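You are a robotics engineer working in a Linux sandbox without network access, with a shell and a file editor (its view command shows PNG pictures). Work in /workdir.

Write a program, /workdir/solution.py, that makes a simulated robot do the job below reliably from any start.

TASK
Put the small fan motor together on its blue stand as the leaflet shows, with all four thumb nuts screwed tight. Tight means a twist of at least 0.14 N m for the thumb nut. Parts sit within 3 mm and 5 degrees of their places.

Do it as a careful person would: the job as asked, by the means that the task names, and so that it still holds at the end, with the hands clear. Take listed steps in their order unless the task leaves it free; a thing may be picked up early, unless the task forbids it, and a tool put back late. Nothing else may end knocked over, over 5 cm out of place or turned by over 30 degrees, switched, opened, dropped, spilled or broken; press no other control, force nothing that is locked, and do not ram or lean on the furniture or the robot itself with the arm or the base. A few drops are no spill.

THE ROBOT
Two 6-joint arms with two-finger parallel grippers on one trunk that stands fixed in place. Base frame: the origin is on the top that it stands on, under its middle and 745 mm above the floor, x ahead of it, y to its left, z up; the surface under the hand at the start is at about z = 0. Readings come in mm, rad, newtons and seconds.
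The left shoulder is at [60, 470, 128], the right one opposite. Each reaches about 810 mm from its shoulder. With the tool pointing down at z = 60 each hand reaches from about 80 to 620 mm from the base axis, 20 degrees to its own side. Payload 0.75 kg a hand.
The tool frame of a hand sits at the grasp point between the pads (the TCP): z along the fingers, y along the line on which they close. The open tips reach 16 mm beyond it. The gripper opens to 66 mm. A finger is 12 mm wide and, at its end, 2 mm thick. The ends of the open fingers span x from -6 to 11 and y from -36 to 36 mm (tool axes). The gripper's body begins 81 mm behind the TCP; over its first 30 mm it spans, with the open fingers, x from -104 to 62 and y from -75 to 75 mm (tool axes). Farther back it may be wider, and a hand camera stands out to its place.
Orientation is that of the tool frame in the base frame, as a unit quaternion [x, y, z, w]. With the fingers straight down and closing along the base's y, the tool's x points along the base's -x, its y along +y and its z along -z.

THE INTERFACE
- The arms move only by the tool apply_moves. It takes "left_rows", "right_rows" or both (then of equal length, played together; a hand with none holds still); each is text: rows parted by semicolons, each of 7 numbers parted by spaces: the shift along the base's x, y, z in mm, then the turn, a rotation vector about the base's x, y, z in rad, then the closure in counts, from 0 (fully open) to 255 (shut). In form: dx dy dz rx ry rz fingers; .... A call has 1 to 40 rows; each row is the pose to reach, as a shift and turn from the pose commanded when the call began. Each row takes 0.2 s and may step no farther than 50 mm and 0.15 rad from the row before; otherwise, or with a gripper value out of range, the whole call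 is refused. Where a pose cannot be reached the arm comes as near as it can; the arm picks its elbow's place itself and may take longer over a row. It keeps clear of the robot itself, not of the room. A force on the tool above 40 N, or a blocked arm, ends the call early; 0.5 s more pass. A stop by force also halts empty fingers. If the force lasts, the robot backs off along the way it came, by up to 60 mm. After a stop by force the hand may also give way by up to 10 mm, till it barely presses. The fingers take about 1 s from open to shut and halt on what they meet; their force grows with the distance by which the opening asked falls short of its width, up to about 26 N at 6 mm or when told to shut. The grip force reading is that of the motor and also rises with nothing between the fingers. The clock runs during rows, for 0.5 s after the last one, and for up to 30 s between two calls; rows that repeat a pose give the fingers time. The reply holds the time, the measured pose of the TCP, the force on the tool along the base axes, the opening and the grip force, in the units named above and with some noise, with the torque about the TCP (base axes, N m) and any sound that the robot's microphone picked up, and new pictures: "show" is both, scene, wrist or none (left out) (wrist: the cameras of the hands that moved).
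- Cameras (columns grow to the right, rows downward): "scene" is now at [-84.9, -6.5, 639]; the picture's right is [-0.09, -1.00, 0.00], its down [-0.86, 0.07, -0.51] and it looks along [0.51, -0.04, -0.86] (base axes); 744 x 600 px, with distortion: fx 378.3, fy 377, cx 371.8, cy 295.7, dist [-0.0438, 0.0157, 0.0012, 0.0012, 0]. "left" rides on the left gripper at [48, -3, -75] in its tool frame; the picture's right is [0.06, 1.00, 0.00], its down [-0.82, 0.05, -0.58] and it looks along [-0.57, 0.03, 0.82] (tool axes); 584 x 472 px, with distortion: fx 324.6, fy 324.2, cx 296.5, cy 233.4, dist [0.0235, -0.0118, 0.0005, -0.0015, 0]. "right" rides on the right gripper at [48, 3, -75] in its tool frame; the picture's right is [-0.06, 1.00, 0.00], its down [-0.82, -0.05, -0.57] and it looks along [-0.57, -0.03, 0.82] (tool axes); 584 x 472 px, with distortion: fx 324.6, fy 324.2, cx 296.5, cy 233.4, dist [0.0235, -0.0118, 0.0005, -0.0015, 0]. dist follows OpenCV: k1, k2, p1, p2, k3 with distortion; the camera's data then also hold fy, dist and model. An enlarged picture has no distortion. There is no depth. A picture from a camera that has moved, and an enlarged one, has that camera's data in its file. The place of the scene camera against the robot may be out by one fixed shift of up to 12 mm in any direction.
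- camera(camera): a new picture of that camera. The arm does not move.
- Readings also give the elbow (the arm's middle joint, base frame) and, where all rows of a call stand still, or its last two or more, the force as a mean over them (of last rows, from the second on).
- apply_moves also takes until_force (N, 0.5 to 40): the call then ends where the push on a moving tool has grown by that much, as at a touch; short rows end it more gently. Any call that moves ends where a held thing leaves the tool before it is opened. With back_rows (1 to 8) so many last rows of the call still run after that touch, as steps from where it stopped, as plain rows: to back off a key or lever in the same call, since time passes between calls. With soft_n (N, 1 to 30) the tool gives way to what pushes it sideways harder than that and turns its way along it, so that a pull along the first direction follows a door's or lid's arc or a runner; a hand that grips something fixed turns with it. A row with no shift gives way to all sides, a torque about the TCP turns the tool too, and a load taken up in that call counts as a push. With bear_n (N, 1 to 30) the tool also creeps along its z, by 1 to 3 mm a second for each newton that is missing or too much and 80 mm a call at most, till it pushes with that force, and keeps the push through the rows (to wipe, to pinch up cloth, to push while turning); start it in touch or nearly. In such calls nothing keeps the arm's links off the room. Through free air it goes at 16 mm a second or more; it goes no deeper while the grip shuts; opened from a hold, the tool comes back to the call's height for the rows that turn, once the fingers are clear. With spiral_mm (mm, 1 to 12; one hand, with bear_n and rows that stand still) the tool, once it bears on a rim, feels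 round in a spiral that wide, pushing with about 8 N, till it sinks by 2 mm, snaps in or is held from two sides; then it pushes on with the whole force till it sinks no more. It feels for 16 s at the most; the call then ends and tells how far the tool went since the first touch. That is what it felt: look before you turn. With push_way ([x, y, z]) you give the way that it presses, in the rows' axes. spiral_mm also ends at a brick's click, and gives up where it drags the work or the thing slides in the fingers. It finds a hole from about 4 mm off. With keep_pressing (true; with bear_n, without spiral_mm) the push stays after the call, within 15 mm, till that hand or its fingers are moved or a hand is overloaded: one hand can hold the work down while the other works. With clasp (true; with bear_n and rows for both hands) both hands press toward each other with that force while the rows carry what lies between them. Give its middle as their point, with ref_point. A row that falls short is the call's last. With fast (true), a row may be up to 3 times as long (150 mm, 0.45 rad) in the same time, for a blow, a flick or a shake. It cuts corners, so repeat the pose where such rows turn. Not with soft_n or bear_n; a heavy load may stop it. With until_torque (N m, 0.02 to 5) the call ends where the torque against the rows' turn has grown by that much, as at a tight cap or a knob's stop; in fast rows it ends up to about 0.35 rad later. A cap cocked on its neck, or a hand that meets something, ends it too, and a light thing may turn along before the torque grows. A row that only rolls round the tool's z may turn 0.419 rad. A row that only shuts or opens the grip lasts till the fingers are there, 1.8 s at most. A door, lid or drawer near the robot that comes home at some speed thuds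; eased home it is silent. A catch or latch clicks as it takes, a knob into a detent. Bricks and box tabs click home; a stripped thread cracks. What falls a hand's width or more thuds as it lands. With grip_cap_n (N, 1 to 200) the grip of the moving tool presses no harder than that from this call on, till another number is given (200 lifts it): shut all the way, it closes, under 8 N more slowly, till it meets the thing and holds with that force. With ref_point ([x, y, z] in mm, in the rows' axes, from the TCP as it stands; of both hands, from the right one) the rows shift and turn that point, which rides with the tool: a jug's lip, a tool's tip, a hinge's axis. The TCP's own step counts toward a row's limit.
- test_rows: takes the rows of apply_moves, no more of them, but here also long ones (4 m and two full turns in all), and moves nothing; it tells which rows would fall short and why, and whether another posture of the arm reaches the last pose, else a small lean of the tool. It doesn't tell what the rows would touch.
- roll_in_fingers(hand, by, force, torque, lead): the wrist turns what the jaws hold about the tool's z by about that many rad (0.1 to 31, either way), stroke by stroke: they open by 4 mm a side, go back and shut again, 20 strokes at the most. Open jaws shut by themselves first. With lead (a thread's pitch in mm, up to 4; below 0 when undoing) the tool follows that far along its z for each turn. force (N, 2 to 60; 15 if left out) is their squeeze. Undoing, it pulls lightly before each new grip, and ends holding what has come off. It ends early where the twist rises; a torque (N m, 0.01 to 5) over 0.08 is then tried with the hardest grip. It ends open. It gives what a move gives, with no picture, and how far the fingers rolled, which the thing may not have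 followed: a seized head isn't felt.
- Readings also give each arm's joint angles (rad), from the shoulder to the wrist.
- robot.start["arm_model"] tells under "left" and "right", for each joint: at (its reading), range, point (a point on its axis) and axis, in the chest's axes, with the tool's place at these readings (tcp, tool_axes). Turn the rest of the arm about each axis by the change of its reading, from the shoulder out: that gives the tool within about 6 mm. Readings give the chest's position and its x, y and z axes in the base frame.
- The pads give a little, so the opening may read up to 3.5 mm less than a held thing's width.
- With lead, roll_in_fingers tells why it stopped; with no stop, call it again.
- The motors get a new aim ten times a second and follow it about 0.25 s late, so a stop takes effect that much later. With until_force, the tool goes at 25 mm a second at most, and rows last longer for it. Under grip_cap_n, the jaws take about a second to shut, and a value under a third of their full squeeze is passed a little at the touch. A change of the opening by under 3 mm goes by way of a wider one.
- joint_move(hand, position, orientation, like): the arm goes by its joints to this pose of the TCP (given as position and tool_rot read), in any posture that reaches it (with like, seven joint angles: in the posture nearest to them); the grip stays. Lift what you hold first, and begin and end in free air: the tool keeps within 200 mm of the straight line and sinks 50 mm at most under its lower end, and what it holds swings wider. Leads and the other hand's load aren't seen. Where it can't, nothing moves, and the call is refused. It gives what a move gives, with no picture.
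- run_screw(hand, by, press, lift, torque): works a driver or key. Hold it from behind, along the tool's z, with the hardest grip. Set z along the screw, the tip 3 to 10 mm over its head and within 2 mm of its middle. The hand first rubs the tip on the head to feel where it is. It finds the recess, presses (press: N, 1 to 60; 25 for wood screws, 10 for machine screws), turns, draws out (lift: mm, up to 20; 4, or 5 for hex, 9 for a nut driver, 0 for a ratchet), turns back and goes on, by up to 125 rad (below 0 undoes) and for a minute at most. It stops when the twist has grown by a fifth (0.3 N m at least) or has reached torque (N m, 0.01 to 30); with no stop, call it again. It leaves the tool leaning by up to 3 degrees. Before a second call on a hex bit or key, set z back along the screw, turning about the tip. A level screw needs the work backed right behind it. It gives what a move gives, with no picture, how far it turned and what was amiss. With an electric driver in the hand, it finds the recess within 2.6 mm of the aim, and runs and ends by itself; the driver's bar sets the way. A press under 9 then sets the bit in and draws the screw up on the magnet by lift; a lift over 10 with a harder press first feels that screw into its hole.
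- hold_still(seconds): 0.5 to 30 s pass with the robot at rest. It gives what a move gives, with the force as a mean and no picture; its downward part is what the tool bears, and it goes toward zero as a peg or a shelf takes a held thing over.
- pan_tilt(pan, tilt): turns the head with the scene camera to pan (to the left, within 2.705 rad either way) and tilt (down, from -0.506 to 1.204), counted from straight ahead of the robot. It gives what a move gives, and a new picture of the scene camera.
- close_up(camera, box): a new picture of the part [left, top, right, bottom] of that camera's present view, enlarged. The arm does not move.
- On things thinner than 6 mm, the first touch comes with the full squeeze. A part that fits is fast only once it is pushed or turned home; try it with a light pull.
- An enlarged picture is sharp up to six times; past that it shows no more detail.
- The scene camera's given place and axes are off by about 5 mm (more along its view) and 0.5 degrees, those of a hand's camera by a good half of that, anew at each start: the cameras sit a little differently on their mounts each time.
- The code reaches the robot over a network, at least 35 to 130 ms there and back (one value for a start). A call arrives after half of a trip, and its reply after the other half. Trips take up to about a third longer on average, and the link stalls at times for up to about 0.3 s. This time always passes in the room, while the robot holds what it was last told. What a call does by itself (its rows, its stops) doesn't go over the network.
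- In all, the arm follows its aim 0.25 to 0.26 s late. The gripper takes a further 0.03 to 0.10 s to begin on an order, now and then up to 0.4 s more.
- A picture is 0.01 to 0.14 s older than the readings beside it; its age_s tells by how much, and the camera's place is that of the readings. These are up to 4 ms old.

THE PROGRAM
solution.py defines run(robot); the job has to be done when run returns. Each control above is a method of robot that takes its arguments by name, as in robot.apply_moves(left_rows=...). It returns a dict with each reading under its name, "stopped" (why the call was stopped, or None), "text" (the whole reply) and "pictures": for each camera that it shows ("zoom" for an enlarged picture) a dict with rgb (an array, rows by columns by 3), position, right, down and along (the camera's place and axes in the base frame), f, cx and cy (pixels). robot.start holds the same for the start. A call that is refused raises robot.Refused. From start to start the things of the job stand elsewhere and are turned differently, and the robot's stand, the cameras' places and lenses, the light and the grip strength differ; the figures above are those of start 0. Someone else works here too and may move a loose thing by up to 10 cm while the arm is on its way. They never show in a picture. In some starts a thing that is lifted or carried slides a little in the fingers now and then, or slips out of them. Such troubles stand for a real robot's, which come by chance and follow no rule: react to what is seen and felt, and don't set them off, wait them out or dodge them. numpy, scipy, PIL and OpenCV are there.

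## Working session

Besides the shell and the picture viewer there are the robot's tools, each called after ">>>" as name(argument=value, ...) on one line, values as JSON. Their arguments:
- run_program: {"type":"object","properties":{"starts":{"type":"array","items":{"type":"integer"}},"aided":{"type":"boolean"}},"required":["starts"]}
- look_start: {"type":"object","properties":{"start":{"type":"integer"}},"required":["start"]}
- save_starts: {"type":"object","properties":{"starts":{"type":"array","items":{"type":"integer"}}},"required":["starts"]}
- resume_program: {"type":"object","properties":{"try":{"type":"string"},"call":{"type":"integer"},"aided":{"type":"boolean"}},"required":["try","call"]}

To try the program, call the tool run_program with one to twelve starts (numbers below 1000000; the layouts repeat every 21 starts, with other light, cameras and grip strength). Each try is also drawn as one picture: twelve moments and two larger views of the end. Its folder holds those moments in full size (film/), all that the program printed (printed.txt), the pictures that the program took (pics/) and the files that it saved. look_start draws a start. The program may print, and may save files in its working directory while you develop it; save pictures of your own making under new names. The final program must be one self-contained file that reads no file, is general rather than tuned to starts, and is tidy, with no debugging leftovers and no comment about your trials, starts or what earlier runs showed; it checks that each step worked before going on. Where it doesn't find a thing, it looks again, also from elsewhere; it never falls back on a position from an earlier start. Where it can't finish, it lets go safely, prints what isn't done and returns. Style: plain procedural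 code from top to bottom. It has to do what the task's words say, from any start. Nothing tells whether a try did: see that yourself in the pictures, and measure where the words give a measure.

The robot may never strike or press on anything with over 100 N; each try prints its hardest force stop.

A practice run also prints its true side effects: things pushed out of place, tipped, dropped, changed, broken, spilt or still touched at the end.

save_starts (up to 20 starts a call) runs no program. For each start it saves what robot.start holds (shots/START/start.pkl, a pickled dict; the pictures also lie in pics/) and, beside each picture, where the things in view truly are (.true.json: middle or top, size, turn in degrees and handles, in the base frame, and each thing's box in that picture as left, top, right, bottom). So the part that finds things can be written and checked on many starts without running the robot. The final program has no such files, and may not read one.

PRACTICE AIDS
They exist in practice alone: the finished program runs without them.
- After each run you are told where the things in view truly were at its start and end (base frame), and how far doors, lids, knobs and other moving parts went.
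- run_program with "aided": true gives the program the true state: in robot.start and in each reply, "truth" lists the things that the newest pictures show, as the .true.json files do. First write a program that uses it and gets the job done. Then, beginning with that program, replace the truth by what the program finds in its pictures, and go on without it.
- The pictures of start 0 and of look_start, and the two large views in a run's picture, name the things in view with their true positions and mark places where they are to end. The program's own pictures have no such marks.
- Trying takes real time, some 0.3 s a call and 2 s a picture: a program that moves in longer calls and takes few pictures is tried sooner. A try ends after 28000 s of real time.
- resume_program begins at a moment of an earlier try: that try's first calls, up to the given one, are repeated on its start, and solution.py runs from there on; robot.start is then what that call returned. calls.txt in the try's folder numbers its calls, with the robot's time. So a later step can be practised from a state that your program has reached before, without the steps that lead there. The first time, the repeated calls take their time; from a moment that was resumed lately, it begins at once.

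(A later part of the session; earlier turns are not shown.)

View /workdir/view/m.jpg

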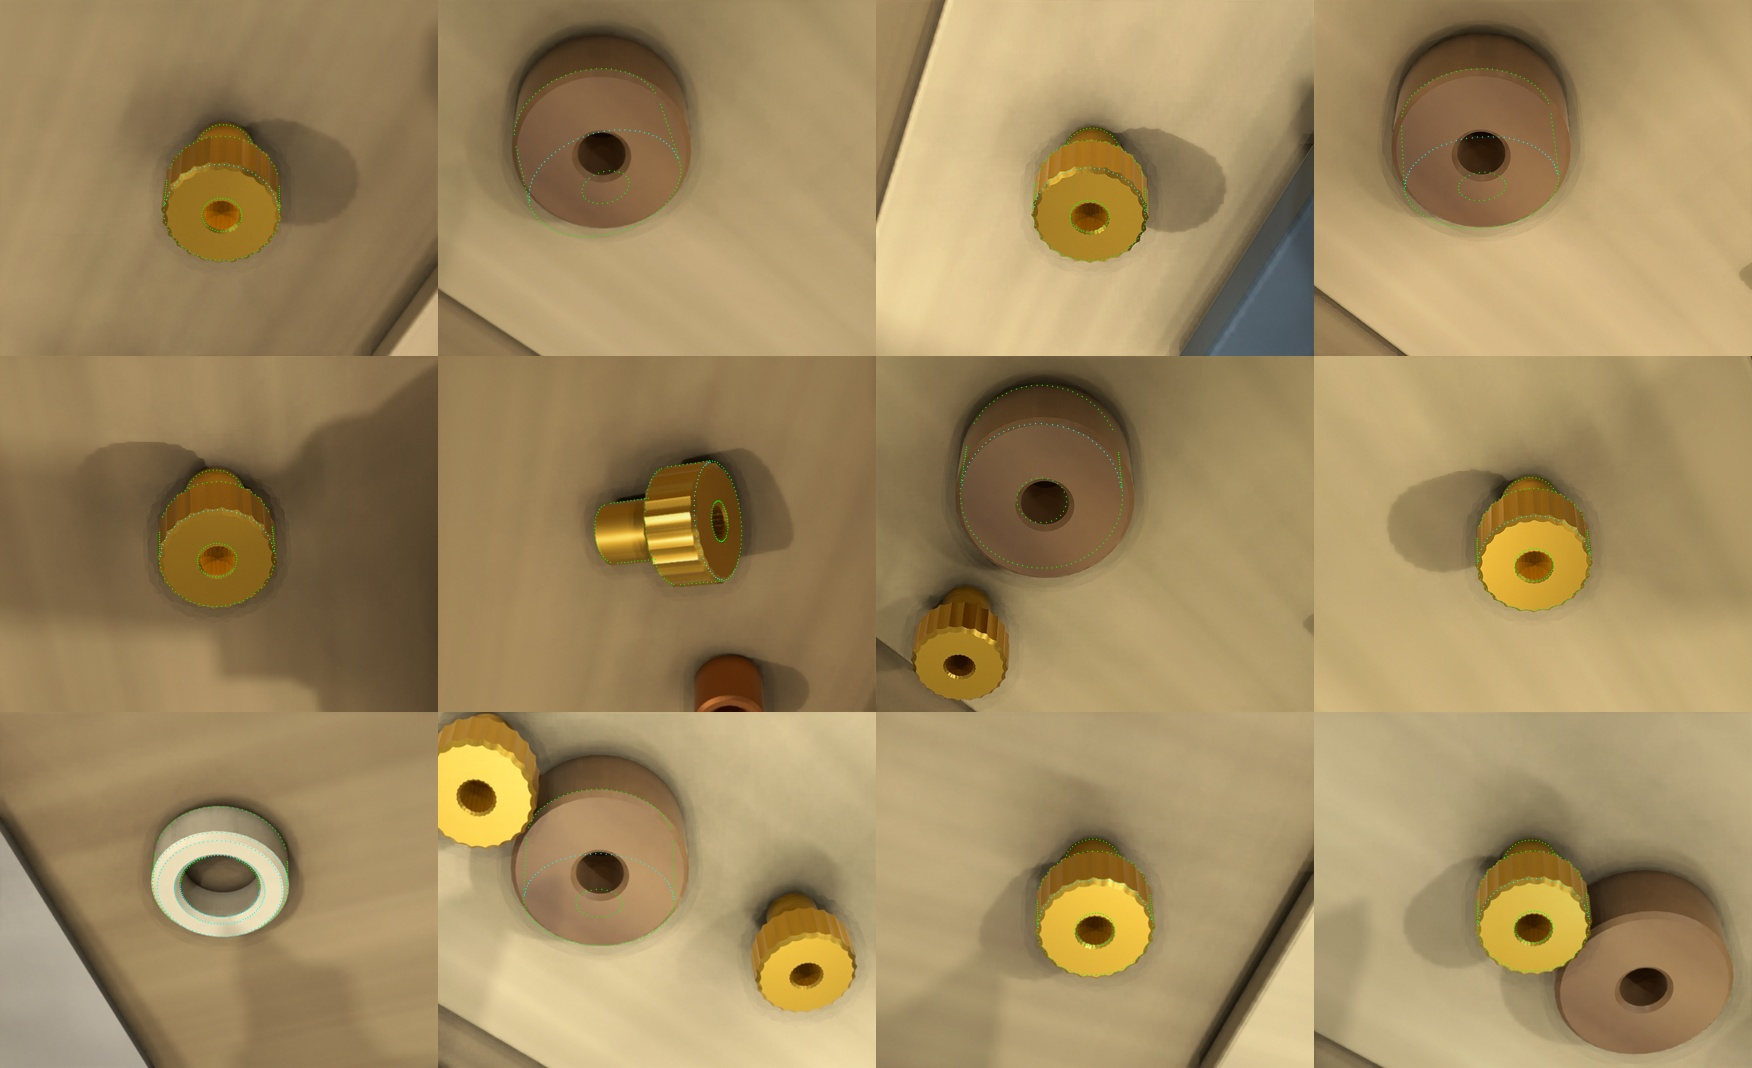

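```bash
cd /workdir && ls src dev && wc -l src/* && cat src/a_base.py src/b_shapes.py src/c_parts.py
```

```text
dev:
cal.pkl
dims.py
fing.py
k0.py
lay.py
lib.py
plan_test.py
rec_test.py
t1.py
t2.py
t3.py
t4.py
t5.py
t6.py
x0.py
x1.py
x2.py
z.py

src:
a_base.py
b_shapes.py
c_parts.py
d_fit.py
e_kin.py
f_arm.py
g_look.py
h_room.py
i_plan.py
j_know.py
p_survey.py
y_run.py
   77 src/a_base.py
  120 src/b_shapes.py
   93 src/c_parts.py
  159 src/d_fit.py
   37 src/e_kin.py
  217 src/f_arm.py
   78 src/g_look.py
  114 src/h_room.py
  161 src/i_plan.py
   53 src/j_know.py
   19 src/p_survey.py
   19 src/y_run.py
 1147 total
"""Puts the small fan motor together on its stand. Lengths are in mm and angles in rad."""
import itertools

import cv2
import numpy as np
from scipy.optimize import least_squares
from scipy.spatial import cKDTree
from scipy.spatial.transform import Rotation

DEG = np.pi / 180
EX, EY, EZ = np.eye(3)


# ---------------------------------------------------------------- poses (4 x 4 matrices)

def norm(v):
    return float(np.linalg.norm(v))


def unit(v):
    return v / (np.linalg.norm(v, axis=-1, keepdims=True) + 1e-12)


def wrap(angle, period=2 * np.pi):
    return (angle + period / 2) % period - period / 2


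def rot(vector):
    return cv2.Rodrigues(np.array(vector, float))[0]


def rotvec(R):
    return Rotation.from_matrix(R[:3, :3]).as_rotvec()


def frame(p=(0, 0, 0), R=np.eye(3)):
    T = np.eye(4)
    T[:3, :3], T[:3, 3] = R, p
    return T


def inv(T):
    return frame(-T[:3, :3].T @ T[:3, 3], T[:3, :3].T)


def carry(T, points):
    return np.asarray(points, float) @ T[:3, :3].T + T[:3, 3]


def shifted(T, step):
    return frame(step) @ T


def turned(T, vector, about):
    R = rot(vector)
    return frame(about - R @ about, R) @ T


def swing(a, b):
    """The shortest rotation vector that takes direction a to direction b."""
    axis = np.cross(a, b)
    return unit(axis) * np.arctan2(norm(axis), a @ b)


def lean(T):
    return float(np.arccos(np.clip(T[2, 2], -1, 1)))


def heading(T):
    R = rot(swing(T[:3, 2], EZ)) @ T[:3, :3]
    return float(np.arctan2(R[1, 0], R[0, 0]))


def between(A, B, share):
    return frame(A[:3, 3] + share * (B[:3, 3] - A[:3, 3]), rot(share * rotvec(B @ inv(A))) @ A[:3, :3])


# ---------------------------------------------------------------- shapes
# A shape has creases (point, tangent, two face normals, bevel, weight), round uprights whose
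# outline depends on the view (x, y, radius, foot, top, side) and convex solids (planes).

SIDES = 12
AROUND = np.array([[np.cos(a), np.sin(a), 0] for a in np.arange(SIDES) * 2 * np.pi / SIDES])


def creases(P, T, N1, N2, bevel, weight):
    columns = [np.broadcast_to(v, P.shape) for v in (P, T, N1, N2)]
    return np.column_stack(columns + [np.full(len(P), bevel), np.full(len(P), weight)])


def block(hx, hy, corner, z0, z1, x=0.0, y=0.0, bevel=0.3, step=2.0, rims=(1, 1), sides=True):
    """An upright prism on a rectangle with rounded corners; rims are the weights of foot and top."""
    P, N, uprights = [], [], []
    signs = [(1, 1), (-1, 1), (-1, -1), (1, -1)]
    centres = [np.array([x + sx * (hx - corner), y + sy * (hy - corner), 0]) for sx, sy in signs]
    for k in range(4):
        count = int(corner * np.pi / 2 / step + 0.55)
        for a in (k + (np.arange(count) + 0.5) / max(count, 1)) * np.pi / 2:
            N.append([np.cos(a), np.sin(a), 0])
            P.append(centres[k])
        side = centres[(k + 1) % 4] - centres[k]
        count = int(norm(side) / step + 0.55)
        for share in (np.arange(count) + 0.5) / max(count, 1):
            N.append([np.cos((k + 1) * np.pi / 2), np.sin((k + 1) * np.pi / 2), 0])
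            P.append(centres[k] + share * side)
        if sides and hx > corner:
            uprights.append([*centres[k][:2], corner, z0 + bevel, z1 - bevel, *signs[k], step])
    if sides and hx <= corner:
        uprights.append([x, y, corner, z0 + bevel, z1 - bevel, 0, 0, step])
    N = np.array(N)
    P = np.array(P) + (corner - bevel) * N
    edges = [creases(P + (z - up * bevel) * EZ, np.cross(EZ, N), N, up * EZ, bevel, weight)
             for z, up, weight in ((z0, -1, rims[0]), (z1, 1, rims[1])) if weight]
    reach = np.abs(AROUND[:, :2]) @ [hx - corner, hy - corner] + 0.966 * corner + AROUND[:, :2] @ [x, y]
    planes = np.vstack([np.column_stack([AROUND, reach]), [[0, 0, 1, z1], [0, 0, -1, -z0]]])
    planes[:, 3] -= 0.15 + 0.4 * bevel
    return {"creases": edges, "uprights": uprights, "solids": [planes]}


def rod(r, z0, z1, x=0.0, y=0.0, **options):
    return block(r, r, r, z0, z1, x, y, **options)


def hole(r, z, x=0.0, y=0.0, ry=None, up=1, step=1.0, weight=1.0):
    """The rim of a round or oval opening in a level face."""
    ry = ry or r
    count = 4 * int((r + ry) * np.pi / 4 / step + 0.55)
    a = (np.arange(count) + 0.5) * 2 * np.pi / count
    P = np.column_stack([x + r * np.cos(a), y + ry * np.sin(a), z + 0 * a])
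    T = unit(np.column_stack([-r * np.sin(a), ry * np.cos(a), 0 * a]))
    return {"creases": [creases(P, T, up * EZ, up * EZ, 0.0, weight)], "uprights": [], "solids": []}


def tube(r, height, bore, outer, inner):
    """A tube with chamfers of the given sizes on its outer and inner rims."""
    a = np.arange(0, 2 * np.pi, 2 * np.pi / int(7 * r + 0.55))
    out = np.column_stack([np.cos(a), np.sin(a), 0 * a])
    edges = []
    for up, z in ((EZ, height), (-EZ, 0)):
        for radius, depth, n1, n2 in ((r, outer, out, out + up), (r - outer, 0, out + up, up),
                                      (bore + inner, 0, up, up - out), (bore, inner, up - out, -out)):
            edges.append(creases(radius * out + z * EZ - depth * up, np.cross(EZ, out), unit(n1), unit(n2), 0.0, 1.0))
    shape = rod(r, outer, height - outer, bevel=0.0, step=0.7, rims=(0, 0))
    return {**shape, "creases": edges, "solids": rod(r, inner, height - inner, bevel=0.0)["solids"]}


def join(*shapes):
    return {key: [item for shape in shapes for item in shape[key]] for key in ("creases", "uprights", "solids")}


def placed_solids(shape, T):
    return [np.column_stack([s[:, :3] @ T[:3, :3].T, s[:, 3] + s[:, :3] @ T[:3, :3].T @ T[:3, 3]])
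            for s in shape["solids"]]


def moved(shape, step):
    x, y, z = step
    return {"creases": [c + np.r_[step, np.zeros(11)] for c in shape["creases"]],
            "uprights": [np.add(u, [x, y, 0, z, z, 0, 0, 0]) for u in shape["uprights"]],
            "solids": placed_solids(shape, frame(step))}


def hidden(P, eye, solids):
    """Which of the points have a solid between them and the eye."""
    out = np.zeros(len(P), bool)
    for s in solids:
        room = s[:, 3:] - s[:, :3] @ P.T
        rate = room - (s[:, 3] - s[:, :3] @ eye)[:, None]
        t = room / np.where(np.abs(rate) < 1e-9, 1e-9, rate)
        out |= np.where(rate < -1e-9, t, 0).max(0).clip(0) < np.where(rate >= -1e-9, t, 1).min(0).clip(max=1)
    return out


def outline(shape, eye):
    """Points, tangents and weights of a shape's edges as seen from the eye, all in its own axes."""
    c = np.vstack(shape["creases"])
    P, T, N1, N2, bevel, weight = c[:, :3], c[:, 3:6], c[:, 6:9], c[:, 9:12], c[:, 12], c[:, 13]
    sight = unit(eye - P)
    a, b = (N1 * sight).sum(1), (N2 * sight).sum(1)
    both = (a > 0) & (b > 0)
    out = unit(np.where(both[:, None], N1 + N2, N1 * np.abs(b)[:, None] + N2 * np.abs(a)[:, None]))
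    faint = (bevel > 0.15) | (np.abs((N1 * N2).sum(1) - 0.7) < 0.2)
    points, tangents = [P + bevel[:, None] * out], [T]
    weights = [weight * (np.maximum(a, b) > 0.12) * np.where(both & faint, 0.3, 1.0)]
    for x, y, r, z0, z1, sx, sy, step in shape["uprights"]:
        towards = np.arctan2(eye[1] - y, eye[0] - x)
        spread = np.arccos(min(1.0, r / (np.hypot(eye[0] - x, eye[1] - y) + 1e-9)))
        count = int((z1 - z0) / step + 1.05)
        z = z0 + (np.arange(count) + 0.5) * (z1 - z0) / count
        for angle in (towards - spread, towards + spread):
            nx, ny = np.cos(angle), np.sin(angle)
            points.append(np.column_stack([x + r * nx + 0 * z, y + r * ny + 0 * z, z]))
            tangents.append(np.tile(EZ, (count, 1)))
            weights.append(np.full(count, float(spread > 0.5 and nx * sx >= 0 and ny * sy >= 0)))
    return np.vstack(points), np.vstack(tangents), np.concatenate(weights)


# ---------------------------------------------------------------- the motor's parts and the fingers
# Each part has its origin in the middle of its foot, with z up.

BOARD_TOP = 9.0
STUDS = [(24.0, 24.0), (-24.0, 24.0), (-24.0, -24.0), (24.0, -24.0)]
STUD_TOP, SHAFT_TOP = 118.0, 152.0


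def vents(at, length, z):
    return join(*[hole(3.05, z, x=s * at, ry=length) for s in (1, -1)],
                *[hole(length, z, y=s * at, ry=3.05) for s in (1, -1)])


def stud_holes(z):
    return join(*[hole(2.74, z, x, y, step=0.8) for x, y in STUDS])


def solid_only(shape):
    return {**shape, "creases": [], "uprights": []}


STAND = join(block(54.7, 69.7, 1, 0, 15.8, bevel=1, step=3, rims=(0.2, 0.7)),
             block(31.7, 47.8, 1, 15.8, 30.2, bevel=1, step=3, rims=(0.2, 0.7)),
             block(29, 29, 5.2, 30.2, 38, bevel=0.1, rims=(0.3, 1)), vents(21, 8.05, 38), hole(7.36, 38),
             *[rod(5, 38, 58, x, y, rims=(0, 1), step=1.5) for x, y in STUDS],
             *[rod(2.27, 58, STUD_TOP, x, y, bevel=1.2, rims=(0, 1), step=1.3) for x, y in STUDS],
             *[block(7, 10, 0.5, 38, 40.6, 0, y) for y in (36, -36)])
SHAPES = {
    "bush": tube(7, 14.2, 4.18, 0.62, 1.0),
    "ring": tube(13, 9.5, 7.64, 1.0, 1.0),
    "spacer": tube(7, 9.5, 4.24, 0.6, 1.0),
    "stator": join(block(29, 29, 5.3, 7, 27, bevel=0.1, step=1.5), stud_holes(27), hole(15.4, 27, weight=0.4),
                   {**rod(24.8, 27, 34.8, bevel=3, rims=(0, 0.4), sides=False), "solids": []},
                   *[solid_only(rod(4.6, 0.5, 33.5, *(21 * way[:2]))) for way in AROUND]),
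    "rotor": join(rod(4, 0, 14, bevel=1, step=1, rims=(1, 0)), rod(6.4, 14, 24.3, step=1, rims=(1, 0)),
                  rod(15, 24.3, 43.9, bevel=1, step=1), rod(4, 43.9, 118.2, bevel=1, step=1, rims=(0, 1))),
    "bell": join(block(29, 29, 5.2, 10, 18, bevel=0.1, step=1.5), stud_holes(18), vents(21, 8.05, 18),
                 hole(7.36, 18), *[rod(5, 0, 10, x, y, rims=(1, 0), step=1.2) for x, y in STUDS]),
    "cover": join(rod(43.75, 0.5, 13.9, bevel=0.6), rod(11.4, 13.9, 25.5, bevel=0.6, step=1, rims=(0, 1)),
                  hole(4.83, 25.5), stud_holes(13.9), vents(31, 8.7, 13.9)),
    "nut": join(rod(5.15, 0.3, 12.8, bevel=1.2, step=0.7, rims=(1, 0)), rod(9.8, 12.8, 22, bevel=0.6, step=0.8),
                hole(3.33, 22, step=0.5)),
    "holder": join(rod(15, 0, 16, bevel=0.6, step=1), hole(4.6, 16)),
}
BOARD = block(135, 310, 1, -BOARD_TOP, 0, bevel=0.5, step=5, rims=(0.5, 1))

# For each part: its radius and height, into how many like turns it repeats (0: it is round), and its
# grip: the height of the finger tips, the opening before and after, and the favoured tilt in degrees.
PARTS = {kind: dict(zip(("radius", "height", "fold", "tips", "open", "shut", "tilt"), row)) for kind, row in {
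    "bush": (7, 14.2, 0, 5.0, 32, 13.2, 20),
    "ring": (13, 9.5, 0, 1.5, 44, 24.6, 20),
    "spacer": (7, 9.5, 0, 1.5, 32, 12.9, 20),
    "stator": (39, 34.5, 4, 11.0, 66, 57.8, 10),
    "rotor": (15, 118.2, 0, 80.0, 40, 7.5, 20),
    "bell": (39, 18, 4, 8.0, 66, 57.7, 10),
    "cover": (44, 25.5, 4, 15.5, 46, 23.2, 20),
    "nut": (10, 22, 0, 11.5, 38, 18.8, 0)}.items()}

# The leaflet's steps: the part, where it goes on the stand, the heights of its foot at which it has
# to enter a hole or pass over a rod, and the height at which it is home.
STEPS = [dict(zip(("kind", "at", "mouths", "seat"), row)) for row in (
    ("bush", (0, 0), (38,), 34),
    ("ring", (0, 0), (48,), 38),
    ("stator", (0, 0), (111,), 51),
    ("rotor", (0, 0), (54,), 34.5),
    ("spacer", (0, 0), (152,), 78.5),
    ("bell", (0, 0), (142, 118), 78),
    ("bush", (0, 0), (152, 96), 92),
    ("ring", (0, 0), (152, 106), 96),
    ("cover", (0, 0), (140, 110), 96),
    *[("nut", stud, (118,), 110) for stud in STUDS])]
TIP = np.array([3.45, 0.0, 16.4])


def fingers(width):
    """The two fingers in the tool's axes, at an opening; their solids are a little too large."""
    edges, solids = [], []
    for side in (1, -1):
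        mirror = np.array([1, side, 1])
        back, front = np.array([-1.5, width / 2 - 0.1, 16.3]), np.array([8.4, width / 2, 16.4])
        for start, run, count in ((back, front - back, 14), (back, 36 * np.array([-0.367, 0.102, -1]), 36),
                                  (front + 1.37 * EY, 30 * np.array([0.193, 0.454, -1]), 36)):
            P = (start + run * (np.arange(count)[:, None] + 0.5) / count) * mirror
            edges.append(creases(P, unit(run * mirror), -EZ, -EZ, 0.0, 1.0))
        faces = (((-1, 0, 0.367), back), ((1, 0, 0.193), front), ((0, -1, -0.102), front),
                 ((0, 1, 0.454), front + 1.37 * EY), ((0, 0, 1), front), ((0, 0, -1), -81 * EZ), ((0, 1, 0), front + 27 * EY))
        knuckle = (((1, 0, 0), 29 * EX), ((-1, 0, 0), 0 * EX), ((0, -1, 0), front + 5 * EY),
                   ((0, 1, 0), front + 27 * EY), ((0.66, 0, 0.75), (19, 0, -33)), ((0, 0, -1), -58 * EZ))
        solids += [np.array([[*(np.array(n) * mirror), np.dot(n, p) + 0.5] for n, p in planes])
                   for planes in (faces, knuckle)]
    return {"creases": edges, "uprights": [], "solids": solids}
```

```bash
cd /workdir && cat src/d_fit.py src/e_kin.py
```

```text
# ---------------------------------------------------------------- fitting shapes to pictures

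def make_view(picture, pose=None):
    """A picture with its camera; pose replaces the camera's given place where it is known better."""
    given = frame(picture["position"], np.column_stack([picture[k] for k in ("right", "down", "along")]))
    given[:3, :3] = Rotation.from_matrix(given[:3, :3]).as_matrix()
    rgb = np.ascontiguousarray(picture["rgb"])
    f, cx, cy = picture["f"], picture["cx"], picture["cy"]
    if picture.get("dist") is not None:
        lens = np.array([[f, 0, cx], [0, picture["fy"], cy], [0, 0, 1]])
        rgb = cv2.undistort(rgb, lens, np.array(picture["dist"]), None, np.array([[f, 0, cx], [0, f, cy], [0, 0, 1]]))
    return {"rgb": rgb, "image": cv2.GaussianBlur(rgb.astype(np.float32), (0, 0), 0.8), "f": f, "c": np.array([cx, cy]),
            "given": given, "pose": given if pose is None else pose, "screens": []}


def project(view, points):
    local = carry(inv(view["pose"]), points)
    return view["c"] + view["f"] * local[..., :2] / np.maximum(local[..., 2:], 1.0)


def ray(view, pixel):
    d = (np.asarray(pixel, float) - view["c"]) / view["f"]
    return unit(np.concatenate([d, np.ones(d.shape[:-1] + (1,))], -1) @ view["pose"][:3, :3].T)


def at_height(view, pixel, z):
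    d = ray(view, pixel)
    return view["pose"][:3, 3] + d * ((z - view["pose"][2, 3]) / np.minimum(d[..., 2:], -1e-3))


def in_picture(view, uv, margin=3):
    height, width = view["rgb"].shape[:2]
    return (uv >= margin).all(-1) & (uv[..., 0] < width - margin) & (uv[..., 1] < height - margin)


def seen_edges(shape, T, view):
    """Those edge points of a shape at pose T that the view can show, in the shape's axes."""
    eye = view["pose"][:3, 3]
    own_eye = carry(inv(T), eye)
    P, tangent, weight = outline(shape, own_eye)
    keep = np.flatnonzero((weight > 0) & in_picture(view, project(view, carry(T, P))))
    keep = keep[~hidden(P[keep], own_eye, shape["solids"])]
    keep = keep[~hidden(carry(T, P[keep]), eye, view["screens"])]
    return P[keep], tangent[keep], weight[keep]


def drawn(view, T, P, tangent):
    """Pixels of edge points and the directions across the edges."""
    uv = project(view, carry(T, P))
    along = unit(project(view, carry(T, P + 0.1 * tangent)) - uv)
    return uv, along[:, ::-1] * [1, -1]


def sample(image, uv):
    return cv2.remap(image, uv.astype(np.float32), None, cv2.INTER_LINEAR, borderMode=cv2.BORDER_REPLICATE)


def nearest_edges(view, uv, across, reach):
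    """For each pixel, the signed distance to the most likely edge across it, and that edge's clarity."""
    steps = np.arange(-int(reach) - 3, int(reach) + 4)
    line = uv[:, None] + steps[None, :, None] * across[:, None]
    along = across[:, None, ::-1] * [1, -1]
    left, middle, right = (sample(view["image"], line + k * along) for k in (-1.5, 0, 1.5))
    profile = (left + middle + right) / 3
    slope = np.linalg.norm(profile[:, 2:] - profile[:, :-2], axis=2) / 2
    askew = np.linalg.norm(right - left, axis=2)[:, 2:-2] / 3
    before, peak, after = slope[:, :-2], slope[:, 1:-1], slope[:, 2:]
    clarity = np.clip(peak - 1.5 * askew - 0.4, 0, None) * 100 / (profile[:, 2:-2].mean(2) + 25)
    clarity = clarity / (clarity + 5) * ((peak >= before) & (peak > after))
    best = np.argmax(clarity * np.exp(-(steps[2:-2] / reach) ** 2), 1)
    before, peak, after, clarity = (v[np.arange(len(uv)), best] for v in (before, peak, after, clarity))
    fine = 0.5 * (after - before) / np.maximum(2 * peak - before - after, 1e-6)
    return steps[2:-2][best] + fine.clip(-0.5, 0.5), clarity


def edge_rates(view, points, across, about):
    """Pixels that edge points move across their edges for a shift and for a turn about a point."""
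    local = carry(inv(view["pose"]), points)
    slant = -(across * local[:, :2]).sum(1) / local[:, 2]
    rate = (np.column_stack([across, slant]) * (view["f"] / local[:, 2:])) @ view["pose"][:3, :3].T
    return np.hstack([rate, np.cross(points - about, rate)])


def belief(T, shift, turn, about=None, axes=np.eye(3)):
    """What is expected of a pose: T, give or take so much shift and turn along and about the axes."""
    scale = np.concatenate([np.broadcast_to(shift, 3), np.broadcast_to(turn, 3)])
    return {"pose": T, "point": carry(inv(T), T[:3, 3] if about is None else about),
            "root": np.kron(np.eye(2), axes.T) / scale[:, None]}


def fit(shape, T, views, expected, reaches=(8, 5, 3, 2, 1.5)):
    """Moves a shape until its edges lie on those of the pictures. Gives its pose and how well they agree."""
    agreement = 0.0
    for reach in reaches:
        found = []
        for view in views:
            P, tangent, weight = seen_edges(shape, T, view)
            if len(P) > 5:
                uv, across = drawn(view, T, P, tangent)
                scale = view["f"] / norm(carry(T, P.mean(0)) - view["pose"][:3, 3])
                blur = max(1.0, 0.17 * scale)
                gap, clarity = nearest_edges(view, uv, across, reach * blur)
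                found.append((view, P, across, uv + gap[:, None] * across, weight, clarity, blur))
        if not found:
            return T, 0.0
        for _ in range(4):
            about = carry(T, expected["point"])
            off = np.r_[about - carry(expected["pose"], expected["point"]), rotvec(T @ inv(expected["pose"]))]
            H = expected["root"].T @ expected["root"]
            g = -H @ off
            hits = total = 0.0
            for view, P, across, target, weight, clarity, blur in found:
                points = carry(T, P)
                miss = ((target - project(view, points)) * across).sum(1) / blur
                J = edge_rates(view, points, across, about) / blur
                w = weight * clarity / (1 + (miss / (0.5 * reach)) ** 2) ** 2 / (0.6 * reach) ** 2
                H, g = H + J.T @ (J * w[:, None]), g + J.T @ (w * miss)
                hits += (weight * np.minimum(1, 4 * clarity) * np.exp(-(miss / 1.3) ** 2)).sum()
                total += weight.sum()
            step = np.linalg.solve(H, g)
            T = shifted(turned(T, step[3:], about), step[:3])
            agreement = hits / (total + 8)
    return T, float(agreement)


def slope_maps(view, shrink):
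    """The clarity of edges in eight directions, in a picture made smaller by the factor."""
    if ("slopes", shrink) not in view:
        image = cv2.resize(view["image"], None, fx=1 / shrink, fy=1 / shrink, interpolation=cv2.INTER_AREA)
        gx, gy = (cv2.Sobel(image, -1, *order) / 8 for order in ((1, 0), (0, 1)))
        xx, xy, yy = (gx * gx).sum(2), (gx * gy).sum(2), (gy * gy).sum(2)
        angles = np.arange(8) * np.pi / 8
        slopes = np.array([np.sqrt(np.abs(xx * c * c + 2 * xy * c * s + yy * s * s))
                           for c, s in zip(np.cos(angles), np.sin(angles))], np.float32)
        clear = (slopes - 1.5 * np.roll(slopes, 4, 0) - 0.5).clip(0) * 100 / (image.mean(2) + 25)
        view["slopes", shrink] = np.array([cv2.GaussianBlur(c / (c + 6), (0, 0), 1.0) for c in clear])
    return view["slopes", shrink]


def slide(shape, T, view, reach, shrink=2):
    """Searches across the line of sight, up to reach mm, for the place where the shape's edges show best."""
    P, tangent, weight = seen_edges(shape, T, view)
    if len(P) < 10:
        return T, 0.0
    thin = slice(None, None, len(P) // 500 + 1)
    uv, across = drawn(view, T, P[thin], tangent[thin])
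    eye = view["pose"][:3, 3]
    n = int(reach * view["f"] / norm(carry(T, P.mean(0)) - eye) / shrink) + 1
    maps = np.pad(slope_maps(view, shrink), ((0, 0), (n, n + 2), (n, n + 2)))
    way = np.round(np.arctan2(across[:, 1], across[:, 0]) * 8 / np.pi).astype(int) % 8
    score = np.zeros((2 * n + 1, 2 * n + 1), np.float32)
    for (u, v), k, w in zip(((uv + 0.5) / shrink).astype(int), way, weight[thin]):
        score += w * maps[k, v:v + 2 * n + 1, u:u + 2 * n + 1]
    dv, du = np.unravel_index(np.argmax(score), score.shape)
    middle = uv.mean(0)
    turn = swing(ray(view, middle), ray(view, middle + shrink * np.array([du - n, dv - n])))
    return turned(T, turn, eye), float(score.max() / weight[thin].sum())


# ---------------------------------------------------------------- the arms' geometry

SIDE = {"left": -1, "right": 1}
OTHER = {"left": "right", "right": "left"}
SHOULDER = {"left": np.array([60.0, 470, 128]), "right": np.array([60.0, -470, 128])}
UPPER_ARM, CROOK, FOREARM, HAND_LENGTH = 305.85, 0.19595, 300.0, 199.75
LOWEST = np.array([-2.9, -1.6, 0.36, -2.6, 0.3, -2.95])
HIGHEST = np.array([2.9, 1.17, 2.95, 2.6, 2.14, 2.95])


def forward(hand, q):
    """The tool's pose at six joint angles, and its shift and turn for a turn of each joint."""
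    s = SIDE[hand]
    links = ((s * EZ, 0 * EZ), (EY, UPPER_ARM * np.array([np.sin(CROOK), 0, np.cos(CROOK)])), (EY, FOREARM * EZ),
             (s * EZ, 0 * EZ), (EY, HAND_LENGTH * EZ), (s * EZ, 0 * EZ))
    p, R, points, axes = SHOULDER[hand], np.eye(3), [], []
    for (axis, link), angle in zip(links, q):
        points.append(p)
        axes.append(R @ axis)
        R = R @ rot(axis * angle)
        p = p + R @ link
    return frame(p, R), np.hstack([np.cross(axes, p - np.array(points)), axes]).T


def backward(hand, T):
    """Joint angles for a pose of the tool, with the elbow up; the arm is stretched if it is too far."""
    s = SIDE[hand]
    wrist = T[:3, 3] - HAND_LENGTH * T[:3, 2] - SHOULDER[hand]
    reach = norm(wrist)
    bearing, slope = np.arctan2(wrist[1], wrist[0]), np.arctan2(np.hypot(*wrist[:2]), wrist[2])
    a = np.arccos(np.clip((UPPER_ARM ** 2 + reach ** 2 - FOREARM ** 2) / (2 * UPPER_ARM * reach), -1, 1))
    b = np.arccos(np.clip((FOREARM ** 2 + reach ** 2 - UPPER_ARM ** 2) / (2 * FOREARM * reach), -1, 1))
    M = (rot(bearing * EZ) @ rot((slope + b) * EY)).T @ T[:3, :3]
    return np.array([s * bearing, slope - a - CROOK, a + b + CROOK, s * np.arctan2(M[1, 2], M[0, 2]),
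                     np.arccos(np.clip(M[2, 2], -1, 1)), s * np.arctan2(M[2, 1], -M[2, 0])])
```

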